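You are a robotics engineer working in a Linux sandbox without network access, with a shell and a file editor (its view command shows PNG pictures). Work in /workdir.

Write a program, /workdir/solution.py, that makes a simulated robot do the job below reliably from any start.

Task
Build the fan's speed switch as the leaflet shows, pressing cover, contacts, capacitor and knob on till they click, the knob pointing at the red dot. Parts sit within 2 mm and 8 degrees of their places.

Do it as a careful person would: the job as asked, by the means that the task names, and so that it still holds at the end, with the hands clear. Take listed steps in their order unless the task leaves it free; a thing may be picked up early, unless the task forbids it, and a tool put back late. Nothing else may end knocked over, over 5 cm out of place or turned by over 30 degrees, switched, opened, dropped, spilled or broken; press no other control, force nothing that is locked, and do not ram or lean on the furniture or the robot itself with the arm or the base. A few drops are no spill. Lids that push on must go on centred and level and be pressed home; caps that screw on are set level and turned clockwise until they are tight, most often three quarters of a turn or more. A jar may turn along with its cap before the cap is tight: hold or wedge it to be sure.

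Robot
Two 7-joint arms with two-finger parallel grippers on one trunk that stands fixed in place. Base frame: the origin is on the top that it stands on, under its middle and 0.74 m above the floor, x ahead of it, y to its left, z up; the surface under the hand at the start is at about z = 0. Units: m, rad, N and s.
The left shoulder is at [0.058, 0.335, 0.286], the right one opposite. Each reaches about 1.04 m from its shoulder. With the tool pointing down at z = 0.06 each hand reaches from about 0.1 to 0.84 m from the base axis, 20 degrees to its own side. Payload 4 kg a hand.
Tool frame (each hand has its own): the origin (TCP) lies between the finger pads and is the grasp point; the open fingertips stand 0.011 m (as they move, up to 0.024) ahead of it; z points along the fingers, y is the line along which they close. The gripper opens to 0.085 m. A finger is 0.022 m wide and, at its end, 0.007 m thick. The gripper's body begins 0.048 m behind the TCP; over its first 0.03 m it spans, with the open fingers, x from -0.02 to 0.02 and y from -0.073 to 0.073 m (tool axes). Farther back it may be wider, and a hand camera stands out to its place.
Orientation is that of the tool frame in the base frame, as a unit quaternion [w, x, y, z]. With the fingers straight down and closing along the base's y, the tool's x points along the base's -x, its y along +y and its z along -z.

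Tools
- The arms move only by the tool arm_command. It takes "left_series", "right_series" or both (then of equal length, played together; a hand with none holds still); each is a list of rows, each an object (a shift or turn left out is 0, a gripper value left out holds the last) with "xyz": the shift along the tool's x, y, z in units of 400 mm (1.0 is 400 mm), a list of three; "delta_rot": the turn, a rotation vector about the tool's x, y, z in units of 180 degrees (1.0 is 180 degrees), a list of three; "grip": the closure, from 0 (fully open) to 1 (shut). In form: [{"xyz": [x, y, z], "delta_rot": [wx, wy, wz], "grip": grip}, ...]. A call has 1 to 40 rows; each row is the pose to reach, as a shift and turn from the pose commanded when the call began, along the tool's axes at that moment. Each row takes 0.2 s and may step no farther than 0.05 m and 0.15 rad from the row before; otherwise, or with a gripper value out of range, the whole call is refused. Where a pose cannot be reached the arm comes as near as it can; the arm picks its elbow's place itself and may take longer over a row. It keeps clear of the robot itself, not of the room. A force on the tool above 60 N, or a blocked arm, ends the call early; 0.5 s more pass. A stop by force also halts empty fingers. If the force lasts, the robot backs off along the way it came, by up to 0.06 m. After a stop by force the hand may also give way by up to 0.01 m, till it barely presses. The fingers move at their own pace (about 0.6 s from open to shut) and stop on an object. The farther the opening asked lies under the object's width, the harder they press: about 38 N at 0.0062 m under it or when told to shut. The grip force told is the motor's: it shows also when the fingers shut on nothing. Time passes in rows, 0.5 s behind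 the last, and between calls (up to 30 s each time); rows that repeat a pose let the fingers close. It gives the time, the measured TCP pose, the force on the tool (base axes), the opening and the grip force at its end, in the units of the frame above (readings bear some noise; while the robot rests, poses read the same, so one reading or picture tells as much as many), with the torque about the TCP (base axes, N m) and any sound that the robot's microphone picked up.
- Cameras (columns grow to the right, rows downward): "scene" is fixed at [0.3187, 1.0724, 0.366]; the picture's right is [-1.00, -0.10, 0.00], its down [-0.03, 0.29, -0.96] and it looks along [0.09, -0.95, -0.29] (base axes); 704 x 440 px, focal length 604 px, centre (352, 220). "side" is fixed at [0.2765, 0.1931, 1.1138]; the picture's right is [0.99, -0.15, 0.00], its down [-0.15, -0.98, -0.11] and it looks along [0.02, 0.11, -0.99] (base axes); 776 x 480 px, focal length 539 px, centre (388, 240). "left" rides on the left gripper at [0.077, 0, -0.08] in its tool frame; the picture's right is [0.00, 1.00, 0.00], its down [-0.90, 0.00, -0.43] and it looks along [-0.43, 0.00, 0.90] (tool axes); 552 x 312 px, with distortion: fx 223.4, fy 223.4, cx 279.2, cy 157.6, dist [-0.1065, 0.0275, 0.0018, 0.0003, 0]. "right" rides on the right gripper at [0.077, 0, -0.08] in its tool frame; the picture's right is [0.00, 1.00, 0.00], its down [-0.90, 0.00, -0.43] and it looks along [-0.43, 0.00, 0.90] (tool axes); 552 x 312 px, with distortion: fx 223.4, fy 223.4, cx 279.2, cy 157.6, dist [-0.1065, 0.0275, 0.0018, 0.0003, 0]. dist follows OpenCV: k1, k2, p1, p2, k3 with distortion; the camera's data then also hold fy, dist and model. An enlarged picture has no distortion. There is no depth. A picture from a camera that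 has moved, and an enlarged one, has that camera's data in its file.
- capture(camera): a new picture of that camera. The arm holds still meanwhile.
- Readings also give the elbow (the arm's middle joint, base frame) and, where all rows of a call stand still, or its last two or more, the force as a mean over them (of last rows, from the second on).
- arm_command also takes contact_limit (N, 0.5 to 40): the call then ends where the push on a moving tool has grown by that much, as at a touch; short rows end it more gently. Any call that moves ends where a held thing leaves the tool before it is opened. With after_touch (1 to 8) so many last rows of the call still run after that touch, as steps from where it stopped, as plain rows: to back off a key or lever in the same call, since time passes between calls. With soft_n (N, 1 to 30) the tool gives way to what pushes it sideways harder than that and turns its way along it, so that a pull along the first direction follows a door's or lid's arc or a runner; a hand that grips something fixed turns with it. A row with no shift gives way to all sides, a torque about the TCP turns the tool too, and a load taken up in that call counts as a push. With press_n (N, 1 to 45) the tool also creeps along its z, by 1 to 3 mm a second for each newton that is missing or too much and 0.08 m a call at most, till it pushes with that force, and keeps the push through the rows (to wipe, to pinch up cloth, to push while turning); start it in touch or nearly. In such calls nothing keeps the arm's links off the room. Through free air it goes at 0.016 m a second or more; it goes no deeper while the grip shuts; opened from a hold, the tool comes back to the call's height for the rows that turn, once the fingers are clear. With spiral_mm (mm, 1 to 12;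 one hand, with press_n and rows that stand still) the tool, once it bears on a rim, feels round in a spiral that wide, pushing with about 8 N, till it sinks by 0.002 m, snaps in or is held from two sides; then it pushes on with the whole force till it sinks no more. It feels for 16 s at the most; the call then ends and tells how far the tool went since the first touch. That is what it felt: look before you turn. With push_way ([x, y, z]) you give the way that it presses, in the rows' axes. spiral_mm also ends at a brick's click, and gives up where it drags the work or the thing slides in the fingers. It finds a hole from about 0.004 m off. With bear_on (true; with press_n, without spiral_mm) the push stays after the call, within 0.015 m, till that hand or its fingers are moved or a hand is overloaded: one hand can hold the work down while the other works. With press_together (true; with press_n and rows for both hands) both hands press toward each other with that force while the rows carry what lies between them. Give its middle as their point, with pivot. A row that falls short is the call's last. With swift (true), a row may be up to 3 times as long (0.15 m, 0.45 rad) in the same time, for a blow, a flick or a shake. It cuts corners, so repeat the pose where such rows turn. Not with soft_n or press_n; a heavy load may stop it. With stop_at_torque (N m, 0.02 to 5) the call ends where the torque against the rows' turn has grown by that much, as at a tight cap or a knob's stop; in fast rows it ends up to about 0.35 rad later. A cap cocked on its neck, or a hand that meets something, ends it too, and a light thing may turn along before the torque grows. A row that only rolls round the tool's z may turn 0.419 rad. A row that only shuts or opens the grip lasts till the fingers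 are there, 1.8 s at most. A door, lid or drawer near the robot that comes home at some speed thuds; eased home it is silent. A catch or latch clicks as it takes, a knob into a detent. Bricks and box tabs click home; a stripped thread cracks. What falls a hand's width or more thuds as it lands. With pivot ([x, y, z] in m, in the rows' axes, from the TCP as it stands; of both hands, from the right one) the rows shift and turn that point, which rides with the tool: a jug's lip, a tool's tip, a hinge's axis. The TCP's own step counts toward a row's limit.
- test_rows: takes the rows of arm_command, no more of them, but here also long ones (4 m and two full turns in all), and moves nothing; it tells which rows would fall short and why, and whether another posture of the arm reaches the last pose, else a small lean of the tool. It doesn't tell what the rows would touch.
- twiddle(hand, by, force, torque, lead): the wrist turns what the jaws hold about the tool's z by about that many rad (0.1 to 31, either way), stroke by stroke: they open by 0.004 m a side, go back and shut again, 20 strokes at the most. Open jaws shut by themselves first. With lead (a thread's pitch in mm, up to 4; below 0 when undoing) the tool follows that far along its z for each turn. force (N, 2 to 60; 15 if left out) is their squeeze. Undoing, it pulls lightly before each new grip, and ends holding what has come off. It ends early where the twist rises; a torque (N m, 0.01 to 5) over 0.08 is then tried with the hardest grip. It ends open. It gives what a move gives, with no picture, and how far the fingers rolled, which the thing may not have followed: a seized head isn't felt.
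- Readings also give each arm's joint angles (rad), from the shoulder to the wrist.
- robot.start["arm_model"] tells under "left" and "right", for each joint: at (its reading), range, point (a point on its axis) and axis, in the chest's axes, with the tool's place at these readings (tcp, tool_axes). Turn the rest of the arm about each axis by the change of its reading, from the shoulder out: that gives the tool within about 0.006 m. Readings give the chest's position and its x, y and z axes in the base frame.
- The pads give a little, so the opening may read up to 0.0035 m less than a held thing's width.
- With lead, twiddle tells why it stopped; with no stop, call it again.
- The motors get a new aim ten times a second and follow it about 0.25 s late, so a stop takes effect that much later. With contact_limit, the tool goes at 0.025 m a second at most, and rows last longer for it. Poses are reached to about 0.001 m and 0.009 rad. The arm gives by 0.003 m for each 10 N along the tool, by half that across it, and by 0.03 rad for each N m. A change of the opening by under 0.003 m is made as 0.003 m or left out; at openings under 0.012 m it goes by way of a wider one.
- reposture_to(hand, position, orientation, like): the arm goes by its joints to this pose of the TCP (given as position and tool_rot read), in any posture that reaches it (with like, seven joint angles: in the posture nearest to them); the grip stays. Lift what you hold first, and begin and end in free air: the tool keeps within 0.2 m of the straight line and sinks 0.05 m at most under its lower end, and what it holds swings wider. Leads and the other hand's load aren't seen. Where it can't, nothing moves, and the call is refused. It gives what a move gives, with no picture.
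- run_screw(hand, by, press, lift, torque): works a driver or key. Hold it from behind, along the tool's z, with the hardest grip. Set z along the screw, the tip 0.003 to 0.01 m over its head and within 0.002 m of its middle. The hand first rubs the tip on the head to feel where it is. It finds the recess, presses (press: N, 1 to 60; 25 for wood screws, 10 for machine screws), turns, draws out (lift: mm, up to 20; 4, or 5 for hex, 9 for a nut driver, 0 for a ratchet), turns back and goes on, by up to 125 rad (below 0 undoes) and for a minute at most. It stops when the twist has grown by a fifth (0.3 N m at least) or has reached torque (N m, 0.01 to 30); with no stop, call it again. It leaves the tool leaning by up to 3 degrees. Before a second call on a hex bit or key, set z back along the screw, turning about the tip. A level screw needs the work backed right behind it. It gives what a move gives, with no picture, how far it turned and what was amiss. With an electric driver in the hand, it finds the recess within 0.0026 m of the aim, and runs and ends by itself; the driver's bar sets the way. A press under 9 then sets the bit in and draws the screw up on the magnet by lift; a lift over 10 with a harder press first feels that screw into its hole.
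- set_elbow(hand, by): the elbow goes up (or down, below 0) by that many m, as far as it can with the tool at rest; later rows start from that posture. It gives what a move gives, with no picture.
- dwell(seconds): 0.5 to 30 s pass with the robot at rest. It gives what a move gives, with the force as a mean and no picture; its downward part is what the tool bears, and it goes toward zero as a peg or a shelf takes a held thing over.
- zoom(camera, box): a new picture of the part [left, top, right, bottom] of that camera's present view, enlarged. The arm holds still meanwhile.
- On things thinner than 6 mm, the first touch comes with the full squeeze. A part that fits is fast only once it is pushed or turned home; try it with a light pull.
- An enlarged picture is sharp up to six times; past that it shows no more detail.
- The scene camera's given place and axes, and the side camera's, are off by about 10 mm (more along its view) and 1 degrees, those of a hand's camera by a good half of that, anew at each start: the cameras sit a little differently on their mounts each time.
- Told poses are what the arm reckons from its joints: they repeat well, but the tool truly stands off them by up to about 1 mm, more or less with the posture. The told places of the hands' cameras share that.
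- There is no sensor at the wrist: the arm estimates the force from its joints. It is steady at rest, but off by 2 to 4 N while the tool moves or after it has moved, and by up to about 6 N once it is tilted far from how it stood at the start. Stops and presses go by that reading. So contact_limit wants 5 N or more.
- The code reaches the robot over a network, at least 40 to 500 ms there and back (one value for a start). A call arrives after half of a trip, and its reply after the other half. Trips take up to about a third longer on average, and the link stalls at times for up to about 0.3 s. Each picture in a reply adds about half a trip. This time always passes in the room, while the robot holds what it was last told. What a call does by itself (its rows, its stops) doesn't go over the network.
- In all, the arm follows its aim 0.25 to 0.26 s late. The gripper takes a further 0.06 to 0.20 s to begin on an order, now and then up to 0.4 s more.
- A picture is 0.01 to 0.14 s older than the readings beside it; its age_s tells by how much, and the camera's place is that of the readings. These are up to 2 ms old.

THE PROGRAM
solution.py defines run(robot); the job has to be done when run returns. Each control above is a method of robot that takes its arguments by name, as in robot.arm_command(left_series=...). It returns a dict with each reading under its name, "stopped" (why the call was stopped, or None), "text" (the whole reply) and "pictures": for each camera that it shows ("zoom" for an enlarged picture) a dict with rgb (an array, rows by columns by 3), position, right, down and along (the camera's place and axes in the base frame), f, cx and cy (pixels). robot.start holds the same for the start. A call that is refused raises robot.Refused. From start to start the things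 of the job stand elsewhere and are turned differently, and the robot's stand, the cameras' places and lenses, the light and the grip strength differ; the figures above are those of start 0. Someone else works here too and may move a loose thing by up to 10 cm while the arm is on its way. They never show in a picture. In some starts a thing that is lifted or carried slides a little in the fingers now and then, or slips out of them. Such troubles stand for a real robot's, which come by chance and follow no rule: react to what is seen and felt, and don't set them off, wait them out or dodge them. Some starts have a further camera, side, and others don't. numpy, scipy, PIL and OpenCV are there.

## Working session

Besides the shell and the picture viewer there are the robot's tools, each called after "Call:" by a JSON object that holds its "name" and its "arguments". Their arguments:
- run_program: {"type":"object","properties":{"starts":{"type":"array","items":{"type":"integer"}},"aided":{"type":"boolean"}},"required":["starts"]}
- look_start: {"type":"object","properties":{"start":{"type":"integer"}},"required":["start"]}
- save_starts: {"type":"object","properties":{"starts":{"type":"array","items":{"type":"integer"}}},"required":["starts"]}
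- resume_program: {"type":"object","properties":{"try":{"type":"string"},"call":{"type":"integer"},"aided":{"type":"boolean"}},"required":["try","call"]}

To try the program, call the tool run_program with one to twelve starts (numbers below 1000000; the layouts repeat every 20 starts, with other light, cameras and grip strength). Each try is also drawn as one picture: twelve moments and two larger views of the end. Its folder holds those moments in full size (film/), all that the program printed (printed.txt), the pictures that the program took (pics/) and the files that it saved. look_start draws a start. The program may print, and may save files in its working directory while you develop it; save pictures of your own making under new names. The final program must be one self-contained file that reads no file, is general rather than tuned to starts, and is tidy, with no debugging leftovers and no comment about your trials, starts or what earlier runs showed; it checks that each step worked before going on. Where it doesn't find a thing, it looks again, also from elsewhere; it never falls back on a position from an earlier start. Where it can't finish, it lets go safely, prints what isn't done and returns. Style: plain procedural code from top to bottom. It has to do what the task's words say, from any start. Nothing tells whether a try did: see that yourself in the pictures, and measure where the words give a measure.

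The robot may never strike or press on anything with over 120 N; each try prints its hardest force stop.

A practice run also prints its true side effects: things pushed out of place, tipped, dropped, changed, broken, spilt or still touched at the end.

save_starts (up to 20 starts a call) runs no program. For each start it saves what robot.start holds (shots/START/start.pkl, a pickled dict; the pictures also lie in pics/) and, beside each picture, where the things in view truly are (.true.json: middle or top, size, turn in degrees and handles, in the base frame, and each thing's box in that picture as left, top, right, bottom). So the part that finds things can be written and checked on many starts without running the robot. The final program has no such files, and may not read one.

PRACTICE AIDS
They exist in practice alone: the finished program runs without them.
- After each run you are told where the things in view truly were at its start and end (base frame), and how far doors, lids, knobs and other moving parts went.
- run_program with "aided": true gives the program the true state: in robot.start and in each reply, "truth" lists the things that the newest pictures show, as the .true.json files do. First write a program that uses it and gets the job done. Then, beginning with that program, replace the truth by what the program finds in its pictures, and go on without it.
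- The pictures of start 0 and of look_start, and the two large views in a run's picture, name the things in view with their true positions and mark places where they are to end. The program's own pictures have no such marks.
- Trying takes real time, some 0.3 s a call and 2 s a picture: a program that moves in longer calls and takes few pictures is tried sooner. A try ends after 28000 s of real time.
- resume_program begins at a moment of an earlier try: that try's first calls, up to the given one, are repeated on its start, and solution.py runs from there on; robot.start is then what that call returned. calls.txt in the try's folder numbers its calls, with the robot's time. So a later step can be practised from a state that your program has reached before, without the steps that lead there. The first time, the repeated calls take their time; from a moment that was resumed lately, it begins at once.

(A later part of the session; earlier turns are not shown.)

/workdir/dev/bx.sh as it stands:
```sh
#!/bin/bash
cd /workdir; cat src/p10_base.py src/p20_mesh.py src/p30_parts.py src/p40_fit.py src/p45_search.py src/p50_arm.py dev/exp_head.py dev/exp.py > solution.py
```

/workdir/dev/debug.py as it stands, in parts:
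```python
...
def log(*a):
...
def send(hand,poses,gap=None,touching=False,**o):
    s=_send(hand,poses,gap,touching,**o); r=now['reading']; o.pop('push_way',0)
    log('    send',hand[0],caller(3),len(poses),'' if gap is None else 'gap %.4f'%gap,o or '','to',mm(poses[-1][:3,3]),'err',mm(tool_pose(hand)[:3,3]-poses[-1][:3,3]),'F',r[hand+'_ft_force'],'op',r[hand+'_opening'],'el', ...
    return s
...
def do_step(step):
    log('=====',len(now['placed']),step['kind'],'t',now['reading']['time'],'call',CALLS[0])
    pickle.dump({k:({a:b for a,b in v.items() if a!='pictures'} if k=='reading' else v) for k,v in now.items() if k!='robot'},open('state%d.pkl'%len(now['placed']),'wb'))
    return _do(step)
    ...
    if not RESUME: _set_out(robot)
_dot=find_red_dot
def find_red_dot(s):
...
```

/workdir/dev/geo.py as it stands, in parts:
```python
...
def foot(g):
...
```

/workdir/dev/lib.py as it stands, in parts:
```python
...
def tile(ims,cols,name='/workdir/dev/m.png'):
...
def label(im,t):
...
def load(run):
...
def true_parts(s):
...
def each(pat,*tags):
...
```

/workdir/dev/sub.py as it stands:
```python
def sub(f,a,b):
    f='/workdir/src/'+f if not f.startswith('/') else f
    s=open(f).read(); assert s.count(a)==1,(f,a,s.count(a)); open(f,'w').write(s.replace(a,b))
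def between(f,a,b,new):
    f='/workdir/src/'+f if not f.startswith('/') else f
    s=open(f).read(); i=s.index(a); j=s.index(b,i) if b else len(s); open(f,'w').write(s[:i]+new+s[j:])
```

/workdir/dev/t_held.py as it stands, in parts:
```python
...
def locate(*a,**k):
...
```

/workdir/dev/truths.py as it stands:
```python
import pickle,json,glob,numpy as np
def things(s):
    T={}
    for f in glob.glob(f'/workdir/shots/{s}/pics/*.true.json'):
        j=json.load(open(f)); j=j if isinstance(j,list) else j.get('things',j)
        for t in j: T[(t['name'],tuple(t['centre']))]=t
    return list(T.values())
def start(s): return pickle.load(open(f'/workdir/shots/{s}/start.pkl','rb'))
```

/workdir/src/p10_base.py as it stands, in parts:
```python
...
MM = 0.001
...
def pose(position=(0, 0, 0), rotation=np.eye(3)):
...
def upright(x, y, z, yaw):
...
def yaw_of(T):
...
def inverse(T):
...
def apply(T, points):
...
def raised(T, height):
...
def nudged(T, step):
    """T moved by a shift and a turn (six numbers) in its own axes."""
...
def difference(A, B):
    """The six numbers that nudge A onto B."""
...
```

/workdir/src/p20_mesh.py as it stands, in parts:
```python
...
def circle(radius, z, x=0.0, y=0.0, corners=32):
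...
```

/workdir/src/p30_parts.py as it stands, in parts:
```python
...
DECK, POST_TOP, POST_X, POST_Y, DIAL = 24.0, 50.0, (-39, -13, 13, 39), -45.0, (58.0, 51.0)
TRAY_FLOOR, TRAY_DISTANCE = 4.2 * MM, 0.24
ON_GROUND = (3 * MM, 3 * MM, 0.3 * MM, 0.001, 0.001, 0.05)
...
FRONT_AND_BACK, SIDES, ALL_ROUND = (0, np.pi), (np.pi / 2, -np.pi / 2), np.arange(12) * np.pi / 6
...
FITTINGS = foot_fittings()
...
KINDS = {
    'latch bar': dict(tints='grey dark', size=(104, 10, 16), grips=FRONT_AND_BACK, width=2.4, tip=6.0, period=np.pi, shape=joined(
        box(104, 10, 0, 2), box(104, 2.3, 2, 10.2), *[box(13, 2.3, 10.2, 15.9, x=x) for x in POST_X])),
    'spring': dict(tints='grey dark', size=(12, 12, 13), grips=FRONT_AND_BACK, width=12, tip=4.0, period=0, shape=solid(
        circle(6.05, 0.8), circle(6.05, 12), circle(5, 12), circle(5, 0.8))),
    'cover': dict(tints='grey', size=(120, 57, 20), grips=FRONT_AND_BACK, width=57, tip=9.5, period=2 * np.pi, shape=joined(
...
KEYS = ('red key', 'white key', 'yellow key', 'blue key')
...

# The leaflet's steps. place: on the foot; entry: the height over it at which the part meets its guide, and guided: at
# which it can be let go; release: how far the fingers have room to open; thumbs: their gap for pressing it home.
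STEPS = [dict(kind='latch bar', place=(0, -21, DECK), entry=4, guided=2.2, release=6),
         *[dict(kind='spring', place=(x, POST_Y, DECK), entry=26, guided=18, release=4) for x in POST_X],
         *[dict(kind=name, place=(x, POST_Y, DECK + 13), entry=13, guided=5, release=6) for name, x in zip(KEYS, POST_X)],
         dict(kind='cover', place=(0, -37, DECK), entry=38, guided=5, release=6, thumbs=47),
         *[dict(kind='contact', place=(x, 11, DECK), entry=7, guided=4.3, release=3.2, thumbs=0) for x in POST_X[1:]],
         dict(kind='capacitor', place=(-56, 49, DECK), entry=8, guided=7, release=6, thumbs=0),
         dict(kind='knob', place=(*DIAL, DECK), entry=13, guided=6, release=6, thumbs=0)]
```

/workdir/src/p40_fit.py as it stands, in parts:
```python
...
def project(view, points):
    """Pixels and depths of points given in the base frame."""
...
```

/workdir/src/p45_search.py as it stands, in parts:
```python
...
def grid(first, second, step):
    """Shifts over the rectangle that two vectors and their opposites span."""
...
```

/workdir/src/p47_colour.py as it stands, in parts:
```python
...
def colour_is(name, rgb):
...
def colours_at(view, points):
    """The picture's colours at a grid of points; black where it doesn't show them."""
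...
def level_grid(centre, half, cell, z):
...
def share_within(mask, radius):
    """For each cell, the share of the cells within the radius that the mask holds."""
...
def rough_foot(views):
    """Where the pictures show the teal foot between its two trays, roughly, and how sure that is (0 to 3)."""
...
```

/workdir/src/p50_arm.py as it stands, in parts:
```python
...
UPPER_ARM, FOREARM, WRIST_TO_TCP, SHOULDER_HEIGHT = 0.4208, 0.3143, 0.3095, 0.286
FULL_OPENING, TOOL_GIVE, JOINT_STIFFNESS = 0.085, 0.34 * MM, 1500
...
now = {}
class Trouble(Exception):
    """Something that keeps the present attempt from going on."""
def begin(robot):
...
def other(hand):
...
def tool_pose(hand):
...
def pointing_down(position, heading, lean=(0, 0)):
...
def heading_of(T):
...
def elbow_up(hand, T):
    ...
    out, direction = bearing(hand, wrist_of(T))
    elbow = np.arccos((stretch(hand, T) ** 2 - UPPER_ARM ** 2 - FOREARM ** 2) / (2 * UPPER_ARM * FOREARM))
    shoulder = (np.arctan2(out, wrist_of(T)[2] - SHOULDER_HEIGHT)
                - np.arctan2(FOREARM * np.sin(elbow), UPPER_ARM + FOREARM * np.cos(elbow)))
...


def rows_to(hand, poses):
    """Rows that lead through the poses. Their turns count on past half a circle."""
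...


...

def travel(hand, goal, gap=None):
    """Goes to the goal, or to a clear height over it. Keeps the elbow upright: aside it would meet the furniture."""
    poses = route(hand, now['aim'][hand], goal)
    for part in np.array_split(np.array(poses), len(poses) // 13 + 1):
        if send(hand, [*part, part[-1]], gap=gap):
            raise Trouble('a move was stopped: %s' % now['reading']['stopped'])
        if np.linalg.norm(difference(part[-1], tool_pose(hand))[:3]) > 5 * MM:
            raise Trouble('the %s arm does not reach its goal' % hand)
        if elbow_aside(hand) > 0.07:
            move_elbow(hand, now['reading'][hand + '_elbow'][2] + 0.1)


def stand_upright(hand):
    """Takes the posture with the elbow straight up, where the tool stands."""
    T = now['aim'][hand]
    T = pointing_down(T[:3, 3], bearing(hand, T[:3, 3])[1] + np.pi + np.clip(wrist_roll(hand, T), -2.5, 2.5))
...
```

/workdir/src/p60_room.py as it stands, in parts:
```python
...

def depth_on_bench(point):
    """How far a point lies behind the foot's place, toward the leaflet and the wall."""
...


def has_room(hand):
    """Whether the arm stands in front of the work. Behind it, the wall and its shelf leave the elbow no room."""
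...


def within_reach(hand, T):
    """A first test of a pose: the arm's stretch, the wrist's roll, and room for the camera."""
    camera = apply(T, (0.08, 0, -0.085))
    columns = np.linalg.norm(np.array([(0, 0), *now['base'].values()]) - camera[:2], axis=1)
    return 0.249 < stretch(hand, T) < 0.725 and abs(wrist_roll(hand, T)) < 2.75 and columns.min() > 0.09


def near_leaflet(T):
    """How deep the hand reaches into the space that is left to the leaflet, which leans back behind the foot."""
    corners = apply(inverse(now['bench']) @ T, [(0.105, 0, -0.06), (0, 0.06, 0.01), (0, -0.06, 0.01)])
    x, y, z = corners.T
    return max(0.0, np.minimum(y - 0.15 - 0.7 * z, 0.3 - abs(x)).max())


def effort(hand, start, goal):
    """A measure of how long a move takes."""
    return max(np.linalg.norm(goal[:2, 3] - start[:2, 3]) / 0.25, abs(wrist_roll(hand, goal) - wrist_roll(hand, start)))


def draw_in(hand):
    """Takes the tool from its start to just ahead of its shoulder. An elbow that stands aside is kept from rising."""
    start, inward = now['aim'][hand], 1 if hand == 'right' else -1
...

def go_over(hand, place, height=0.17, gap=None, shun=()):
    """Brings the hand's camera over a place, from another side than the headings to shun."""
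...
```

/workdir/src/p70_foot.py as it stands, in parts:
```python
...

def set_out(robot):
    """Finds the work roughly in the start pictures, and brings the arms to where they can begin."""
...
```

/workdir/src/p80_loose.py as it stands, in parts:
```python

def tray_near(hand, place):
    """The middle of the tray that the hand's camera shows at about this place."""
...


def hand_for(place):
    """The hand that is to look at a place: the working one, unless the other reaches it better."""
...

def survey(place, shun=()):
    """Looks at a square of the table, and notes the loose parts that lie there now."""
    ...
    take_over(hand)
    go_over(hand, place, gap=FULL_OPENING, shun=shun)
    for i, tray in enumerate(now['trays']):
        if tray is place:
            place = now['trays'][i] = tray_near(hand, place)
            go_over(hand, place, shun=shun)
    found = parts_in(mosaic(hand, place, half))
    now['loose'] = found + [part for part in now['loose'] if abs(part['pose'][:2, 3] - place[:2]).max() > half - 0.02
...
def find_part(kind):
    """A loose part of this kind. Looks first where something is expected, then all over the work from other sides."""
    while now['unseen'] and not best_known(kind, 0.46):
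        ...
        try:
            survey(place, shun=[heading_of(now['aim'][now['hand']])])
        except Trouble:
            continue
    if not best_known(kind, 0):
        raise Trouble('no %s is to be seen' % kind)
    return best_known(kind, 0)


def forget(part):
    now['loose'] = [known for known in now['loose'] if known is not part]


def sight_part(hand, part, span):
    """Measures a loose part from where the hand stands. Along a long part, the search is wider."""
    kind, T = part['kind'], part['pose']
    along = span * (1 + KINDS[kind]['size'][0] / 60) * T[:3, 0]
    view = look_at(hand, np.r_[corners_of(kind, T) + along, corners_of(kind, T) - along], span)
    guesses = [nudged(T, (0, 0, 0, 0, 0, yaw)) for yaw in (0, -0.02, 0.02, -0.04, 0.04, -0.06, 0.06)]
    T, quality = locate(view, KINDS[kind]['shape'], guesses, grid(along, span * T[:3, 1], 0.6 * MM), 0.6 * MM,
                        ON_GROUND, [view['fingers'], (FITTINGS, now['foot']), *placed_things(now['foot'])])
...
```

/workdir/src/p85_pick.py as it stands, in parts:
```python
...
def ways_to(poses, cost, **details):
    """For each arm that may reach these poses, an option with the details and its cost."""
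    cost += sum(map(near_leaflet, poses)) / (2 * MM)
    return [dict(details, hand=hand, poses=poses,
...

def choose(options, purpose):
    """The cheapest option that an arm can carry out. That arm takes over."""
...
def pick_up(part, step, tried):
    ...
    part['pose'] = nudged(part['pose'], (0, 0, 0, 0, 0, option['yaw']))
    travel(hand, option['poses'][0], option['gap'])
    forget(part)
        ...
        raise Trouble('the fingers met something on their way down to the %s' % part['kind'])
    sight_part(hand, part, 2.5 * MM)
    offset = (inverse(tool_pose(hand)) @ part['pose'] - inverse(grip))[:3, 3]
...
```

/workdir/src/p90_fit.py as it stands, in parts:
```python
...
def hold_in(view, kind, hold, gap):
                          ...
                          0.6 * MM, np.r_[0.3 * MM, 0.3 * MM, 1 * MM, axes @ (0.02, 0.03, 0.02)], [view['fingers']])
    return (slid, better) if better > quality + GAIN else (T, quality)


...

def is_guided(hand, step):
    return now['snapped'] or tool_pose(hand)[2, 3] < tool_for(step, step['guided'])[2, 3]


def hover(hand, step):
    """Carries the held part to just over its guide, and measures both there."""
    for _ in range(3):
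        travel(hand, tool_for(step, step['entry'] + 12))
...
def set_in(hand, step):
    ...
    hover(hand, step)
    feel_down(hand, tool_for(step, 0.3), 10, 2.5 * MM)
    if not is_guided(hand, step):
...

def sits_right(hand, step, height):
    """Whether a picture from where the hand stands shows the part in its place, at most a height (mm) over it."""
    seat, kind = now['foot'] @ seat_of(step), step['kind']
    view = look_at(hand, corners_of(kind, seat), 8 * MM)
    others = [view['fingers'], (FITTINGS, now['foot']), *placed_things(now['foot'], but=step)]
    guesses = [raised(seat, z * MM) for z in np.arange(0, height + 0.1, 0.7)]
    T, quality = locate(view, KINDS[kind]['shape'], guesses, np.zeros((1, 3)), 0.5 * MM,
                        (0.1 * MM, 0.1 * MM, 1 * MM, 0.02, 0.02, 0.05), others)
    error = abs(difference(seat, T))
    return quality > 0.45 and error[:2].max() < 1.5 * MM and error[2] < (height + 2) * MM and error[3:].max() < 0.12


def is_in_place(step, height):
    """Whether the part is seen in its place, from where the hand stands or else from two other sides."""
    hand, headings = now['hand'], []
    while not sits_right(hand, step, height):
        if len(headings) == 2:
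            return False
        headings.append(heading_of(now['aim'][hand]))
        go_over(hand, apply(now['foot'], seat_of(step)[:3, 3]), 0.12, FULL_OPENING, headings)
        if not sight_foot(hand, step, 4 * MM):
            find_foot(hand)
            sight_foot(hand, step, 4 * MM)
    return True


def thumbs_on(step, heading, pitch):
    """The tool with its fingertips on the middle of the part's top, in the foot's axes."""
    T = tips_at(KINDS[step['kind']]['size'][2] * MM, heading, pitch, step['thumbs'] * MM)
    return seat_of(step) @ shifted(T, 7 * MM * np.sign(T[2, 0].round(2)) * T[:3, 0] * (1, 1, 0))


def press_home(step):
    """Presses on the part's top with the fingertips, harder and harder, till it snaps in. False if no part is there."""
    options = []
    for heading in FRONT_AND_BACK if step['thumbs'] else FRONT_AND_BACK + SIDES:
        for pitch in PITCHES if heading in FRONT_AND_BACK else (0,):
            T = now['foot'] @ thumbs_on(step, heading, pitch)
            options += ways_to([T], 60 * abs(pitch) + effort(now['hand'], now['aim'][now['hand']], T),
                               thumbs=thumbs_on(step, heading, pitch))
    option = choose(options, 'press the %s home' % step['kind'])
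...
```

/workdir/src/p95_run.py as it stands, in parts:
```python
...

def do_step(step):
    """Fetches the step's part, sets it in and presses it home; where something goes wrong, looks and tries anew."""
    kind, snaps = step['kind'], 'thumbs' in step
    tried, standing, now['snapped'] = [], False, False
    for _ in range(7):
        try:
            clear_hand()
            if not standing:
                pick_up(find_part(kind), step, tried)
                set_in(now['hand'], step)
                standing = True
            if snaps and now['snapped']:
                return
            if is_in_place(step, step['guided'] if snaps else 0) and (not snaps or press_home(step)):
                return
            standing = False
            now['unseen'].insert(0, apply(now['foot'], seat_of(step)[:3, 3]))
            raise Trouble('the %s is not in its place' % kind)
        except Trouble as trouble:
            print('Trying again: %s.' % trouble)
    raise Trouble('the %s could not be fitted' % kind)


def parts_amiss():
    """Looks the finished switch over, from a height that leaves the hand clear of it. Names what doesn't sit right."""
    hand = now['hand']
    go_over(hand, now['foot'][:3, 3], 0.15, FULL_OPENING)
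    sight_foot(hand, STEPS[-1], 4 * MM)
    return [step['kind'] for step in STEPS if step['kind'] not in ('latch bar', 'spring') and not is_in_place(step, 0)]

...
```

```bash
cd /workdir; python - <<'E'
exec(open('dev/sub.py').read())
sub('p30_parts.py','TRAY_FLOOR, TRAY_DISTANCE = 4.2 * MM','TRAY_FLOOR, TRAY_DISTANCE = 3.5 * MM')
sub('p90_fit.py','''    return (slid, better) if better > quality + GAIN else (T, quality)
''','''    change = abs(difference(T, slid))
    has_slid = better > quality + 0.16 and (change[2] > 2.2 * MM or change[3:].max() > 0.08)
    return slid if has_slid else T, max(quality, better)
''')
E
cat > dev/t_sits.py <<'E'
exec(open('/workdir/dev/lib.py').read())
import collections
R=collections.defaultdict(list)
ims=[]
for r,i,l in each(sys.argv[1],'sits_right'):
    if i>118: continue
    v=l['view']; k=l['name']; seat=l['guess']; st=[s for s in STEPS if s['kind']==k][0]; sh=l['shape']; o=l['others']
    h=st['guided'] if 'thumbs' in st else 0
    T,q=locate(v,sh,[raised(seat,z*MM) for z in np.arange(0,h+.1,.7)],np.zeros((1,3)),.5*MM,(0.1*MM,0.1*MM,1*MM,.02,.02,.05),o)
    e=difference(seat,T)
    gs=[nudged(seat,(0,0,z*MM,0,0,0)) for z in np.linspace(0,min(st['entry'],14),5)]
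    T2,q2=locate(v,sh,gs,grid(8*MM*seat[:3,0],8*MM*seat[:3,1],.7*MM),.7*MM,(1*MM,1*MM,1*MM,.02,.02,.05),o)
    (a,d),(b,_)=[project(v,corners_of(k,P)) for P in (T,T2)]; away=(np.linalg.norm(a-b,axis=1)*d/v['f']).mean()*1e3
    R['key' if 'key' in k else k].append((q,q2-q if away>2 else 0,away,e[2]*1e3,r[-2:],i,difference(seat,T2)[:3]*1e3))
for k,v in R.items():
    print(k,len(v),'lowq',[(x[4],x[5],round(x[0],2)) for x in sorted(v,key=lambda x:x[0])[:5]],'z',np.percentile([x[3] for x in v],[0,50,100]).round(1))
    print('     gain',[(x[4],x[5],'%.2f+%.2f'%x[:2],x[6].round(1).tolist()) for x in sorted(v,key=lambda x:-x[1])[:4] if x[1]>0])
E
python dev/t_sits.py '02[0-3]_*'
```

```text
latch bar 13 lowq [('74', 12, 0.62), ('47', 12, 0.64), ('39', 17, 0.66), ('54', 20, 0.68), ('64', 12, 0.68)] z [-0.4 -0.1  0.1]
     gain []
spring 54 lowq [('81', 28, 0.22), ('81', 30, 0.27), ('81', 26, 0.28), ('47', 26, 0.48), ('74', 24, 0.48)] z [-0.9  0.1  1.1]
     gain [('81', 26, '0.28+0.28', [-6.8, -1.3, 14.2]), ('81', 37, '0.50+0.23', [-1.2, 0.1, 10.6]), ('81', 30, '0.27+0.20', [1.4, -2.0, 7.3]), ('81', 28, '0.22+0.17', [-1.0, -1.5, 6.8])]
key 49 lowq [('61', 66, 0.62), ('40', 47, 0.62), ('43', 57, 0.65), ('40', 68, 0.65), ('43', 71, 0.66)] z [-1.2  0.2  1.3]
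     gain []
cover 12 lowq [('74', 81, 0.82), ('47', 76, 0.86), ('43', 79, 0.86), ('54', 84, 0.88), ('40', 76, 0.88)] z [0.5 1.2 1.8]
     gain []
contact 28 lowq [('58', 100, 0.55), ('74', 89, 0.69), ('58', 84, 0.73), ('74', 105, 0.74), ('40', 98, 0.76)] z [1.2 2.2 2.8]
     gain []
capacitor 9 lowq [('74', 113, 0.73), ('40', 108, 0.8), ('79', 111, 0.87), ('45', 108, 0.87), ('43', 111, 0.87)] z [4.6 5.5 6.2]
     gain []
knob 4 lowq [('40', 116, 0.65), ('45', 116, 0.68), ('47', 116, 0.71), ('58', 14, 0.73)] z [1.2 1.9 2.4]
     gain []
```

```bash
cd /workdir; python - <<'E'
exec(open('dev/sub.py').read())
# --- steps
between('p30_parts.py',"# The leaflet's steps.",None,'''# The leaflet's steps. place: on the foot; entry: the height over it at which the part meets its guide, and guided: at
# which it can be let go; release: how far the fingers have room to open; thumbs: their gap for pressing it home.
STEPS = [dict(kind='latch bar', place=(0, -21, DECK), entry=4, guided=1.4, release=6),
         *[dict(kind='spring', place=(x, POST_Y, DECK), entry=26, guided=17, release=4) for x in POST_X],
         *[dict(kind=key, place=(x, POST_Y, DECK + 13), entry=13, guided=5, release=6) for key, x in zip(KEYS, POST_X)],
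         dict(kind='cover', place=(0, -37, DECK), entry=38, guided=5, release=6, thumbs=47),
         *[dict(kind='contact', place=(x, 11, DECK), entry=7, guided=3.6, release=3.2, thumbs=0) for x in POST_X[1:]],
         dict(kind='capacitor', place=(-56, 49, DECK), entry=8, guided=6.4, release=6, thumbs=0),
         dict(kind='knob', place=(*DIAL, DECK), entry=13, guided=6, release=6, thumbs=0)]
''')
# --- elbow and shelf
sub('p50_arm.py','''def rows_to(hand, poses):''','''def upright_elbow(hand, T):
    """Where that elbow stands."""
    shoulder = elbow_up(hand, T)[1]
    return np.r_[around(hand, UPPER_ARM * np.sin(shoulder), bearing(hand, wrist_of(T))[1]),
                 SHOULDER_HEIGHT + UPPER_ARM * np.cos(shoulder)]


def depth_on_bench(point):
    """How far a point lies behind the foot's place, toward the leaflet and the wall."""
    return apply(inverse(now['bench']), (point[0], point[1], 0))[1]


def near_shelf(elbow):
    """How deep an elbow reaches into the space that is left to the shelf on the wall; below zero if it stays out."""
    return min(depth_on_bench(elbow) - 0.05, elbow[2] - 0.57)


def rows_to(hand, poses):''')
sub('p50_arm.py','''    elbow = np.arccos((stretch(hand, T) ** 2 - UPPER_ARM ** 2 - FOREARM ** 2) / (2 * UPPER_ARM * FOREARM))
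''','''    elbow = np.arccos(min(1.0, (stretch(hand, T) ** 2 - UPPER_ARM ** 2 - FOREARM ** 2) / (2 * UPPER_ARM * FOREARM)))
''')
between('p50_arm.py','def travel','def stand_upright','''def travel(hand, goal, gap=None):
    """Goes to the goal, or to a clear height over it. Keeps the elbow upright: aside it would meet the furniture."""
    poses = route(hand, now['aim'][hand], goal)
    rows = 6 if max(near_shelf(upright_elbow(hand, T)) for T in poses) > -0.06 else 13
    for part in np.array_split(np.array(poses), len(poses) // rows + 1):
        if send(hand, [*part, part[-1]], gap=gap):
            raise Trouble('a move was stopped: %s' % now['reading']['stopped'])
        if np.linalg.norm(difference(part[-1], tool_pose(hand))[:3]) > 5 * MM:
            raise Trouble('the %s arm does not reach its goal' % hand)
        elbow = now['reading'][hand + '_elbow']
        if elbow_aside(hand) > 0.07 or near_shelf(elbow) > max(-0.02, near_shelf(upright_elbow(hand, part[-1])) + 0.015):
            move_elbow(hand, elbow[2] + 0.1)


''')
between('p60_room.py','def depth_on_bench','def has_room','')
between('p60_room.py','def within_reach','def effort','''def within_reach(hand, T):
    """A first test of a pose: the arm's stretch, the wrist's roll, and room for the camera and the elbow."""
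    camera = apply(T, (0.08, 0, -0.085))
    columns = np.linalg.norm(np.array([(0, 0), *now['base'].values()]) - camera[:2], axis=1)
    return (0.249 < stretch(hand, T) < 0.725 and abs(wrist_roll(hand, T)) < 2.75 and columns.min() > 0.09
            and near_shelf(upright_elbow(hand, T)) < 0.045)


def near_leaflet(T):
    """How deep the hand reaches into the space that is left to the leaflet, which leans back behind the foot."""
    corners = apply(inverse(now['bench']) @ T, [(0.105, 0, -0.06), (0, 0.06, 0.01), (0, -0.06, 0.01)])
    x, y, z = corners.T
    return max(0.0, np.minimum(y - 0.15 - 0.7 * z, 0.3 - abs(x)).max())


def crowding(hand, T):
    """A cost for coming near to the leaflet or the shelf."""
    return near_leaflet(T) / (2 * MM) + max(0.0, near_shelf(upright_elbow(hand, T))) / (5 * MM)


''')
between('p60_room.py','def go_over',None,'''def go_over(hand, place, height=0.17, gap=None, dislike=lambda heading: 0):
    """Brings the hand's camera over a place, with a heading that isn't disliked."""
    options = []
    for shift in grid((0.12, 0, 0), (0, 0.12, 0), 0.03):
        for heading in yaw_of(now['foot']) + ALL_ROUND:
            T = pointing_down((*(place[:2] + shift[:2]), height), heading)
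            if within_reach(hand, T) and not near_leaflet(T):
                ahead, aside = T[:2, :2].T @ shift[:2]
                cost = np.hypot(ahead - 0.02, 0.6 * aside) / 0.02 + effort(hand, now['aim'][hand], T)
                options.append((cost + crowding(hand, T) + 8 * dislike(heading), T))
    options.sort(key=lambda option: option[0])
    for _, T in options[:4] + options[4::12]:
        if reachable(hand, T):
            travel(hand, T, gap)
            return
    raise Trouble('the %s arm finds no place to look from' % hand)


def elsewhere(*headings):
    """A dislike of these headings."""
    return lambda heading: sum(np.cos(heading - old) for old in headings)
''')
between('p85_pick.py',"    cost += sum(map(near_leaflet",'def choose','''    return [dict(details, hand=hand, poses=poses, cost=cost + 4 * (hand != now['hand'])
                 + sum(crowding(hand, T) + 0.3 * abs(wrist_roll(hand, T)) for T in poses))
            for hand in HANDS if has_room(hand) and all(within_reach(hand, T) for T in poses)]


''')
sub('p80_loose.py','def survey(place, shun=()):','def survey(place, *shunned):')
sub('p80_loose.py','go_over(hand, place, gap=FULL_OPENING, shun=shun)','go_over(hand, place, gap=FULL_OPENING, dislike=elsewhere(*shunned))')
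sub('p80_loose.py','go_over(hand, place, shun=shun)','go_over(hand, place, dislike=elsewhere(*shunned))')
sub('p80_loose.py',"survey(place, shun=[heading_of(now['aim'][now['hand']])])","survey(place, heading_of(now['aim'][now['hand']]))")
sub('p80_loose.py','''    if not best_known(kind, 0):
        raise Trouble('no %s is to be seen' % kind)
    return best_known(kind, 0)''','''    return best_known(kind, 0)''')
sub('p80_loose.py','''"""A loose part of this kind. Looks first where something is expected, then all over the work from other sides."""''','''"""A loose part of this kind, or None. Looks where something is expected, then all round from other sides."""''')
between('p85_pick.py',"    travel(hand, option['poses'][0], option['gap'])","    sight_part(hand, part, 2.5",'''    forget(part)
    now['unseen'].insert(0, part['pose'][:3, 3])
    tried.append(option['poses'][0])
    travel(hand, option['poses'][0], option['gap'])
    tried.pop()
    sight_part(hand, part, 5 * MM)
    start = part['pose'] @ grip
    if feel_down(hand, start, 10):
        tried.append(start)
        raise Trouble('the fingers met something on their way down to the %s' % part['kind'])
''')
between('p90_fit.py','def is_guided','def hover','''def is_guided(hand, step):
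    """Whether the held part has gone far enough down, without being pushed aside."""
    error = (tool_pose(hand) - tool_for(step, step['guided']))[:3, 3]
    return now['snapped'] or (error[2] < 0 and np.linalg.norm(error[:2]) < 3.5 * MM)


''')
sub('p90_fit.py','feel_down(hand, tool_for(step, 0.3), 10, 2.5 * MM)','feel_down(hand, tool_for(step, -0.5), 10, 2.5 * MM)')
between('p90_fit.py','def sits_right','def thumbs_on','''def sits_right(hand, step, height):
    """Whether a picture from where the hand stands shows the part in its place, at most a height (mm) over it.
    If it fits the picture clearly better beside its place or on its guide, that pose is noted."""
    seat, kind = now['foot'] @ seat_of(step), step['kind']
    shape, view = KINDS[kind]['shape'], look_at(hand, corners_of(kind, seat), 8 * MM)
    others = [view['fingers'], (FITTINGS, now['foot']), *placed_things(now['foot'], but=step)]
    T, quality = locate(view, shape, [raised(seat, z * MM) for z in np.arange(0, height + 0.1, 0.7)], np.zeros((1, 3)),
                        0.5 * MM, (0.1 * MM, 0.1 * MM, 1 * MM, 0.02, 0.02, 0.05), others)
    astray, better = locate(view, shape, [raised(seat, z * MM) for z in np.linspace(0, min(step['entry'], 14), 5)],
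                            grid(8 * MM * seat[:3, 0], 8 * MM * seat[:3, 1], 0.7 * MM), 0.7 * MM,
                            (1 * MM, 1 * MM, 1 * MM, 0.02, 0.02, 0.05), others)
    (here, depth), (there, _) = [project(view, corners_of(kind, P)) for P in (T, astray)]
    if better > max(0.55, quality + 0.1) and (np.linalg.norm(there - here, axis=1) * depth).mean() / view['f'] > 1.2 * MM:
        now['astray'] = astray
        return False
    error = abs(difference(seat, T))
    return quality > 0.42 and error[:2].max() < 1.5 * MM and error[2] < (height + 2) * MM and error[3:].max() < 0.12


def look_from(step, dislike):
    """Takes the working hand's camera to another side of the step's place, and measures the foot from there."""
    hand = now['hand']
    go_over(hand, apply(now['foot'], seat_of(step)[:3, 3]), 0.1, FULL_OPENING, dislike)
    if not sight_foot(hand, step, 4 * MM):
        find_foot(hand)
        sight_foot(hand, step, 4 * MM)


def is_in_place(step, height):
    """Whether the part is seen in its place, from one side or from two more. The bar shows that only from its side."""
    hand, headings, now['astray'] = now['hand'], [], None
    if step['kind'] == 'latch bar':
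        look_from(step, lambda heading: abs(np.cos(heading - yaw_of(now['foot']))))
    while not sits_right(hand, step, height):
        if len(headings) == 2:
            return False
        headings.append(heading_of(now['aim'][hand]))
        look_from(step, elsewhere(*headings))
    return True


''')
between('p95_run.py','def do_step','def parts_amiss','''def do_step(step):
    """Fetches the step's part, sets it in and presses it home; where something goes wrong, looks and tries anew."""
    kind, snaps = step['kind'], 'thumbs' in step
    tried, standing, now['snapped'] = [], False, False
    for _ in range(7):
        try:
            clear_hand()
            if not standing:
                part = find_part(kind)
                if part is None:
                    break
                pick_up(part, step, tried)
                set_in(now['hand'], step)
                standing = True
            if snaps and now['snapped']:
                return
            if is_in_place(step, step['guided'] if snaps else 0) and (not snaps or press_home(step)):
                return
            standing = False
            now['unseen'].insert(0, apply(now['foot'], seat_of(step)[:3, 3]))
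            if now['astray'] is not None:
                now['loose'].append(dict(kind=kind, pose=now['astray'], score=1.0))
            raise Trouble('the %s is not in its place' % kind)
        except Trouble as trouble:
            print('Trying again: %s.' % trouble)
    raise Trouble('the %s could not be found or fitted' % kind)


''')
E
cat dev/t_reach.py; grep -n "shun" src/*.py
```

```text
exec(open('/workdir/dev/lib.py').read())
class R: pass
for s in range(20):
    r=R(); r.start=start(s); begin(r)
    f=[t for k in (s,s+100) for t in things(k) if 'foot' in t['name']][0]
    now['foot']=upright(*f['centre'][:2],0,np.radians(f['yaw'])); now['dot']=-np.pi/2
    P=true_parts(s); now['loose']=[dict(kind=k,pose=T,score=1) for k,T in P]
    bar=[T for k,T in P if k=='latch bar']
    now['bench']=upright(*f['centre'][:2],0,yaw_of(bar[0]) if bar else np.radians(f['yaw']))
    now['hand']=min(HANDS,key=lambda h:depth_on_bench(now['base'][h])); out=[]
    for step in STEPS:
        part=best_known(step['kind'],0)
        if part is None: out.append('?'); continue
        o=sorted(grip_options(part,step,[]),key=lambda o:o['cost'])
        if not o: out.append('NONE')
        else: out.append('%s%d/%.0f'%(o[0]['hand'][0],round(np.linalg.norm(lean_of(o[0]['poses'][0]))/.11),o[0]['cost'])); now['hand']=o[0]['hand']
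        forget(part); now['placed'].append((step['kind'],seat_of(step)))
    print(s,f['centre'][:2],f['yaw'],' '.join(out))
src/p80_loose.py:17:def survey(place, *shunned):
src/p80_loose.py:21:    go_over(hand, place, gap=FULL_OPENING, dislike=elsewhere(*shunned))
src/p80_loose.py:25:            go_over(hand, place, dislike=elsewhere(*shunned))
```

```bash
cd /workdir; sed -i "s/now\['placed'\].append((step\['kind'\],seat_of(step)))/now['placed'].append(step)/; s/now\['hand'\]=o\[0\]\['hand'\]/now['hand']=o[0]['hand']; out[-1]+=''.join('^%.0f'%(x*1e3) for x in [max(near_shelf(upright_elbow(o[0]['hand'],T)) for T in o[0]['poses'])] if x>0)/; s/for s in range(20)/for s in eval(sys.argv[1])/" dev/t_reach.py; export OMP_NUM_THREADS=1; (python dev/t_reach.py 1,4,14,0,7 > /tmp/a.txt & python dev/t_reach.py 17,19,18,2,3 > /tmp/b.txt; wait); cat /tmp/a.txt /tmp/b.txt
```

```text
1 [0.232, -0.088] -101.0 r0/1 r0/3 r0/3 r0/3 r0/3 r0/0 r0/0 r0/0 r0/0 r1/2 l0/5 l0/3 l0/3 l0/0 l0/0
4 [0.214, -0.085] -84.0 r0/1 r0/3 r0/3 r0/3 r1/4 r0/0 r0/0 r0/0 r0/0 r0/1 l0/5 l0/3 l0/3 l0/0 l0/0
14 [0.187, 0.129] -89.0 r1/17 r1/4 r0/3 r0/3 r2/5 r0/0 r2/3 r0/0 r1/1 r0/3^0 r0/1 r1/4 l0/7 l1/2 l0/0
0 [0.346, 0.22] -131.0 l0/32 l0/3 l0/3 l0/3 l0/3 l0/3 l0/1 l0/3 l0/4 l0/1 l0/0 l0/3 l0/3 l0/1 l0/0
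7 [0.398, 0.205] -130.0 l0/1 l0/3 l0/3 l0/3 l0/3 l0/1 l0/1 l0/1 l0/1 l0/1 l1/1 l0/3 l0/3 l0/1 l0/0
17 [0.232, -0.101] -87.0 r0/1 r0/3 r0/3 r0/3 r1/4 r0/0 r0/0 r0/0 r1/2 r1/2 l0/5 l0/3 l0/3 l0/0 l0/0
19 [0.188, 0.124] -99.0 r1/14 r2/5 r1/4 r0/3 r0/3 r0/0 r2/3 r0/0 r1/1 r0/4 r0/1 r1/4 l0/7 l0/0 l0/0
18 [0.368, -0.184] -56.0 r0/1 r0/3 r0/3 r0/3 r0/3 r0/1 r0/1 r0/1 r0/1 r0/1 r0/0 r0/3 r0/3 r0/1 r0/0
2 [0.382, 0.209] -143.0 l0/1 l0/3 l0/3 l0/3 l0/3 l0/0 l0/0 l0/1 l0/1 l0/1 l0/0 l0/3 l0/3 l0/1 l0/0
3 [0.357, 0.211] -137.0 l0/3 l0/3 l0/3 l0/3 l0/3 l0/0 l0/0 l0/1 l0/1 l0/12 l0/0 l0/3 l0/3 l0/1 l0/0
```

```bash
cd /workdir; python - <<'E'
exec(open('dev/sub.py').read())
sub('/workdir/dev/t_reach.py',"    now['hand']=min(","    if np.cos(yaw_of(now['bench'])-yaw_of(now['foot']))<0: now['bench']=nudged(now['bench'],(0,0,0,0,0,np.pi))\n    print(np.degrees(yaw_of(now['bench'])).round(),end=' ')\n    now['hand']=min(")
E
export OMP_NUM_THREADS=1; (python dev/t_reach.py 1,4,14,0,7 > /tmp/a.txt & python dev/t_reach.py 17,19,18,2,3 > /tmp/b.txt; wait); cat /tmp/a.txt /tmp/b.txt
```

```text
-88.0 1 [0.232, -0.088] -101.0 r0/1 r0/3 r0/3 r0/3 r0/3 r0/0 r0/0 r0/0 r0/0 r1/2 l0/5 l0/3 l0/3 l0/0 l0/0
-86.0 4 [0.214, -0.085] -84.0 r0/1 r0/3 r0/3 r0/3 r1/4 r0/0 r0/0 r0/0 r0/0 r0/1 l0/5 l0/3 l0/3 l0/0 l0/0
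-92.0 14 [0.187, 0.129] -89.0 r1/17 r1/4 r0/3 r0/3 r2/5 r0/0 r2/3 r0/0 r1/1 r0/3^0 r0/1 r1/4 l0/7 l1/2 l0/0
-118.0 0 [0.346, 0.22] -131.0 l0/32 l0/3 l0/3 l0/3 l0/3 l0/3 l0/1 l0/3 l0/4 l0/1 l0/0 l0/3 l0/3 l0/1 l0/0
-137.0 7 [0.398, 0.205] -130.0 l0/1 l0/3 l0/3 l0/3 l0/3 l0/1 l0/1 l0/1 l0/1 l0/1 l1/1 l0/3 l0/3 l0/1 l0/0
-88.0 17 [0.232, -0.101] -87.0 r0/1 r0/3 r0/3 r0/3 r1/4 r0/0 r0/0 r0/0 r1/2 r1/2 l0/5 l0/3 l0/3 l0/0 l0/0
-90.0 19 [0.188, 0.124] -99.0 r1/14 r2/5 r1/4 r0/3 r0/3 r0/0 r2/3 r0/0 r1/1 r0/4 r0/1 r1/4 l0/7 l0/0 l0/0
-44.0 18 [0.368, -0.184] -56.0 r0/1 r0/3 r0/3 r0/3 r0/3 r0/1 r0/1 r0/1 r0/1 r0/1 r0/0 r0/3 r0/3 r0/1 r0/0
-136.0 2 [0.382, 0.209] -143.0 l0/1 l0/3 l0/3 l0/3 l0/3 l0/0 l0/0 l0/1 l0/1 l0/1 l0/0 l0/3 l0/3 l0/1 l0/0
-138.0 3 [0.357, 0.211] -137.0 l0/3 l0/3 l0/3 l0/3 l0/3 l0/0 l0/0 l0/1 l0/1 l0/12 l0/0 l0/3 l0/3 l0/1 l0/0
```

```bash
cd /workdir; cat > /tmp/b.py <<'E'
exec(open('/workdir/dev/lib.py').read())
import os
for s in range(20):
    out=[]
    for k in (s,s+100,s+220,s+340):
        if not os.path.exists(f'/workdir/shots/{k}/start.pkl'): continue
        P=start(k)['pictures']; a=rough_foot(fixed_views({'scene':P['scene']})); b=rough_foot(fixed_views(P))
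        out.append('%4.0f/%4.0f%s(%.1f)'%(np.degrees(yaw_of(a[1])),np.degrees(yaw_of(b[1])),'s' if 'side' in P else ' ',a[0]))
    f=[t for k in (s,s+100) for t in things(k) if 'foot' in t['name']][0]
    T=true_parts(s); sp=np.array([t[:2,3] for k,t in T if k=='spring']); d=np.linalg.svd(sp-sp.mean(0))[2][0]; 
    print(s,'springs %.0f'%(np.degrees(np.arctan2(d[1],d[0]))%180-180),'foot',f['yaw'],*out)
E
python /tmp/b.py; python - <<'E'
import pickle,glob,numpy as np
for d in sorted(glob.glob('/workdir/runs/02[0-3]*/state14.pkl')):
    s=pickle.load(open(d,'rb')); a,b=s['trays']; print(d.split('/')[-2],np.degrees(np.arctan2(*(b-a)[1::-1])).round(),np.linalg.norm(b-a).round(3),end=' | ')
E
```

```text
0 springs -118 foot -131.0 -135/-135s(2.0) -132/-135s(2.1)
1 springs -88 foot -101.0 -102/ -96s(2.1)  -99/ -99s(2.3)  -99/ -96s(2.1)  -96/ -96s(2.3)
2 springs -135 foot -143.0 -144/-141s(2.2) -144/-138s(1.9) -141/-141s(2.2) -138/-138s(2.1)
3 springs -138 foot -137.0 -135/-135s(2.0) -135/-138s(2.2)
4 springs -86 foot -84.0  -96/ -99s(2.3)  -90/ -93s(2.1)  -90/ -90s(2.2)  -93/ -96s(2.2)
5 springs -135 foot -133.0 -141/-138s(2.3) -135/-138s(2.0)
6 springs -132 foot -140.0 -150/-144s(2.4) -147/-147s(2.0) -153/-150s(2.1) -147/-144s(2.2)
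7 springs -137 foot -130.0 -144/-147s(2.1) -147/-147s(2.3)
8 springs -136 foot -148.0 -144/-144s(2.0) -141/-141s(2.1)
9 springs -135 foot -126.0 -138/-138s(2.0) -135/-138s(2.2) -141/-138s(2.1) -141/-138s(2.3)
10 springs -136 foot -133.0 -135/-135s(1.9) -135/-135s(2.1)
11 springs -134 foot -141.0 -144/-135s(2.0) -138/-138s(2.0)
12 springs -131 foot -134.0 -135/-135s(2.5) -135/-135s(2.0)
13 springs -131 foot -142.0 -138/-138s(2.3) -135/-138s(2.2) -138/-138s(2.2) -141/-138s(2.1)
14 springs -92 foot -89.0 -102/ -96s(2.1)  -93/ -93s(2.1)  -93/ -93s(2.2)  -96/ -93s(2.3)
15 springs -138 foot -136.0 -132/-135s(2.0) -132/-132s(2.3)
16 springs -131 foot -130.0 -147/-147s(1.9) -147/-150s(2.3)
17 springs -88 foot -87.0  -99/ -99s(2.2)  -96/ -99s(2.3) -102/ -99s(2.2)  -99/ -96s(2.3)
18 springs -43 foot -56.0  -54/ -54s(2.4)  -54/ -54s(2.4)  -48/ -45s(2.4)  -51/ -57s(2.3)
19 springs -90 foot -99.0  -93/ -90s(2.3)  -90/ -93s(2.4)  -87/ -90s(1.1)  -93/ -93s(2.3)
021_start40 -135.0 0.494 | 021_start43 -136.0 0.501 | 022_start58 -49.0 0.475 | 023_start45 -132.0 0.471 | 023_start47 -135.0 0.478 | 023_start64 -88.0 0.487 | 023_start74 -93.0 0.5 | 023_start79 -92.0 0.49 | 
```

```bash
cd /workdir; cat > /tmp/b.py <<'E'
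exec(open('/workdir/dev/lib.py').read())
ims=[]
for s in (1,4,17,14,19,18):
    P=start(s)['pictures']; v=fixed_views({'s':P['side']})[0]; im=v['rgb'][...,::-1].copy()
    for x in (0.30,0.35,0.40):
        u=project(v,np.array([(x,y,0.66) for y in np.linspace(-.6,.6,61)]))[0]
        for p in u: cv2.circle(im,tuple(p.round().astype(int)),1,(0,255,255) if x!=.35 else (0,0,255),-1)
    ims.append(label(cv2.resize(im,None,fx=.68,fy=.68,interpolation=cv2.INTER_AREA),'%d cam %s'%(s,v['camera'][:3,3].round(2))))
tile(ims,3)
import re
for d in sorted(glob.glob('/workdir/runs/0[12]*/trace.txt')):
    s=int(d.split('start')[1].split('/')[0])%20
    if s not in (1,4,17,14,19): continue
    el=[(l.split()[1],tuple(map(float,re.findall(r' el \[([^\]]*)\]',l)[0].split())),'leant' in l) for l in open(d) if l.startswith('    send') and ' el [' in l]
    print(d.split('/')[-2],s,[max([e for a,e,b in el if a==h and e[2]>.615 and not b],default=0) for h in 'lr'],[e for a,e,b in el if b][:1])
E
python /tmp/b.py
```

```text
013_start1 1 [0, 0] []
013_start14 14 [0, 0] []
014_start21 1 [0, 0] []
014_start34 14 [0, 0] []
014_start59 19 [0, 0] []
016_start19 19 [(0.24, 0.35, 0.67), (0.2, -0.14, 0.64)] []
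016_start21 1 [(0.19, 0.15, 0.65), (0.21, -0.3, 0.68)] []
018_start39 19 [(0.27, 0.35, 0.65), (0.16, -0.13, 0.64)] []
020_start39 19 [(0.27, 0.33, 0.65), (0.23, -0.19, 0.64)] []
020_start41 1 [(0.23, 0.2, 0.65), (0.26, -0.24, 0.65)] []
021_start54 14 [(0.27, 0.34, 0.65), (0.25, -0.21, 0.64)] []
021_start61 1 [(0.23, 0.2, 0.65), (0.26, -0.29, 0.65)] []
023_start64 4 [(0.23, 0.16, 0.63), (0.26, -0.33, 0.65)] []
023_start74 14 [(0.27, 0.35, 0.65), (0.24, -0.2, 0.64)] []
023_start79 19 [(0.27, 0.37, 0.65), (0.23, -0.19, 0.64)] []
023_start81 1 [(0.23, 0.2, 0.65), (0.27, -0.22, 0.63)] [(0.28, -0.28, 0.64)]
```

View /workdir/dev/m.png

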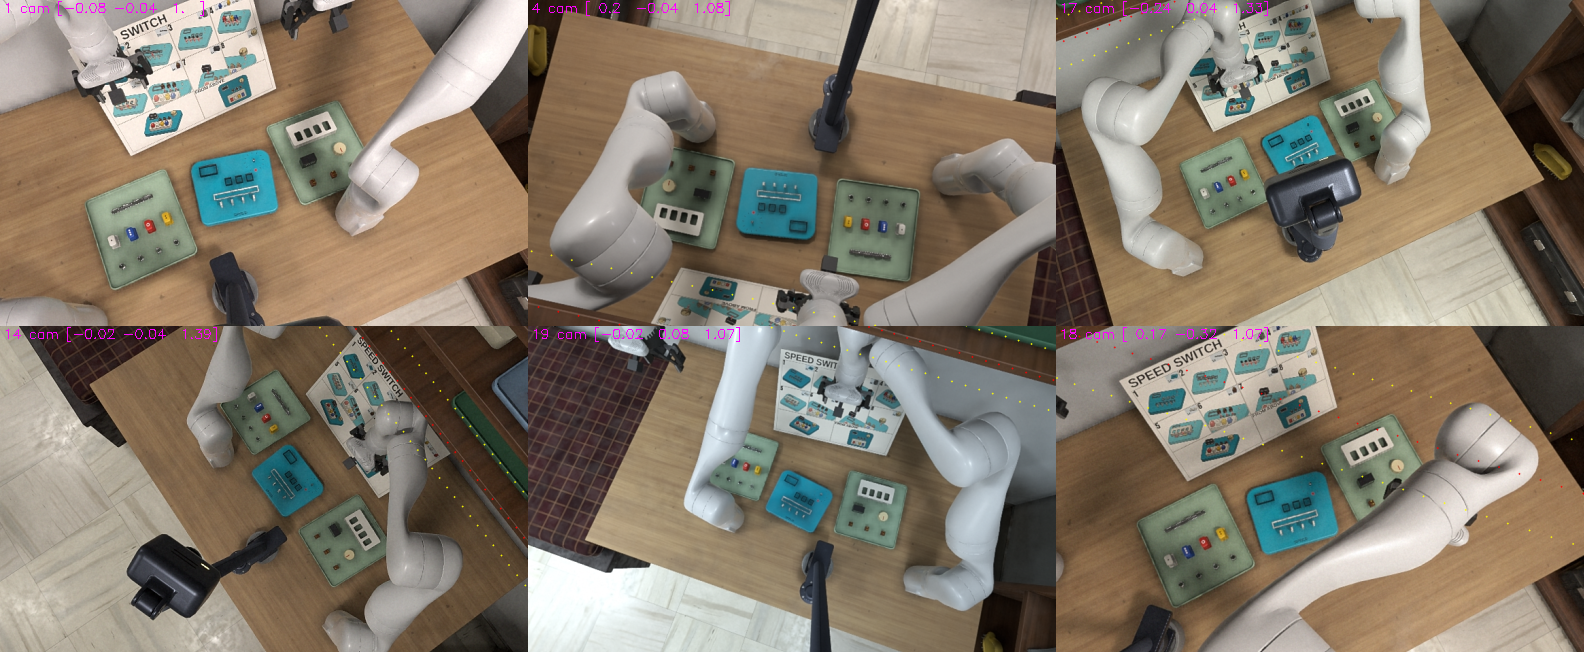

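```bash
cd /workdir; python - <<'E'
exec(open('dev/sub.py').read())
between('p50_arm.py','def near_shelf','def rows_to','''def near_shelf(elbow):
    """How far a raised elbow stands behind the foot's place. Soon behind it begins the shelf on the wall."""
    return depth_on_bench(elbow) if elbow[2] > 0.58 else -1.0


''')
sub('p50_arm.py',"for T in poses) > -0.06 else 13","for T in poses) > -0.03 else 13")
sub('p50_arm.py',"near_shelf(elbow) > max(-0.02, near_shelf(upright_elbow(hand, part[-1])) + 0.015)","near_shelf(elbow) > max(0.0, near_shelf(upright_elbow(hand, part[-1]))) + 0.012")
sub('p60_room.py',"near_shelf(upright_elbow(hand, T)) < 0.045","near_shelf(upright_elbow(hand, T)) < 0.09")
sub('p60_room.py',"max(0.0, near_shelf(upright_elbow(hand, T))) / (5 * MM)","max(0.0, near_shelf(upright_elbow(hand, T))) / (6 * MM)")
between('p80_loose.py','def tray_near','def hand_for','')
between('p80_loose.py',"    for i, tray in enumerate(now['trays']):","    found = parts_in",'')
between('p70_foot.py','def set_out',None,'''def find_trays(hand):
    """Looks at both trays from high over the foot. The line between them runs along the wall."""
    bench = pose(now['foot'][:3, 3], now['bench'][:3, :3])
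    go_over(hand, bench[:3, 3], 0.26, dislike=lambda heading: 2 * abs(np.cos(heading - yaw_of(bench))))
    view = wide_view(hand)
    for i, side in enumerate((-1, 1)):
        place = apply(bench, (side * TRAY_DISTANCE, 0.02, 0))
        floor = level_grid(place, 0.2, 0.005, TRAY_FLOOR)
        share = share_within(colour_is('green', colours_at(view, floor)), 0.125 / 0.005)
        now['trays'][i] = floor[share > 0.95 * share.max()].mean(0) if share.max() > 0.3 else place
    x, y, _ = now['trays'][1] - now['trays'][0]
    now['bench'] = upright(*bench[:3, 3], np.arctan2(y, x))


def set_out(robot):
    """Finds the work roughly in the start pictures, and brings the arms to where they can begin."""
    pictures = robot.start['pictures']
    for cameras in (['scene'], list(pictures)):
        sure, bench = rough_foot(fixed_views({name: pictures[name] for name in cameras if name in pictures}))
        if sure > 0.6:
            break
    if bench is None:
        raise Trouble('the fan foot is not to be seen')
    now.update(bench=bench, foot=bench, trays=[apply(bench, (side * TRAY_DISTANCE, 0.02, 0)) for side in (-1, 1)])
    first = min(HANDS, key=lambda hand: depth_on_bench(now['base'][hand]))
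    draw_in(other(first))
    draw_in(first)
    take_over(first)
    find_trays(first)
    now['unseen'] = list(now['trays'])
''')
sub('/workdir/dev/debug.py',"_dot=find_red_dot","""_ft=find_trays
def find_trays(h):
    a=yaw_of(now['bench']); _ft(h); log('  trays',np.round(now['trays'],3)[:,:2].tolist(),'bench %.0f -> %.0f'%(np.degrees(a),np.degrees(yaw_of(now['bench']))))
_dot=find_red_dot""")
sub('/workdir/dev/debug.py',"'el',np.round(r[hand+'_elbow'],2)","'el',np.round(r[hand+'_elbow'],3)")
sub('/workdir/dev/debug.py',"for k,v in now.items() if k!='robot'}","for k,v in now.items() if k!='robot'}")
E
export OMP_NUM_THREADS=1; (python dev/t_reach.py 1,4,14 > /tmp/a.txt & python dev/t_reach.py 17,19 > /tmp/b.txt; wait); cat /tmp/a.txt /tmp/b.txt; dev/b.sh
```

```text
-88.0 1 [0.232, -0.088] -101.0 r0/1 r0/3 r0/3 r0/3 r0/3 r0/0 r0/0 r0/0 r0/0 l0/4 l0/1 l0/3 l0/3 l0/0 l0/0
-86.0 4 [0.214, -0.085] -84.0 r0/1 r0/3 r0/3 r0/3 r1/4 r0/0 r0/0 r0/0 r0/0 l0/4 l0/1 l0/3 l0/3 l0/0 l0/0
-92.0 14 [0.187, 0.129] -89.0 r1/17 r1/4 r0/3 r0/3 r2/5 r0/0 r2/3 r0/0 r1/1 l1/8 l1/2 l0/3 l0/3 l1/2 l0/0
-88.0 17 [0.232, -0.101] -87.0 r0/1 r0/3 r0/3 r0/3 r1/4 r0/0 r0/0 r0/0 r1/2 l0/4 l0/1 l0/3 l0/3 l0/0 l0/0
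-90.0 19 [0.188, 0.124] -99.0 r1/14 r2/5 r1/4 r0/3 r0/3 r0/0 r2/3 r0/0 r1/1 l1/9 l0/1 l0/3 l0/3 l0/0 l0/0
```

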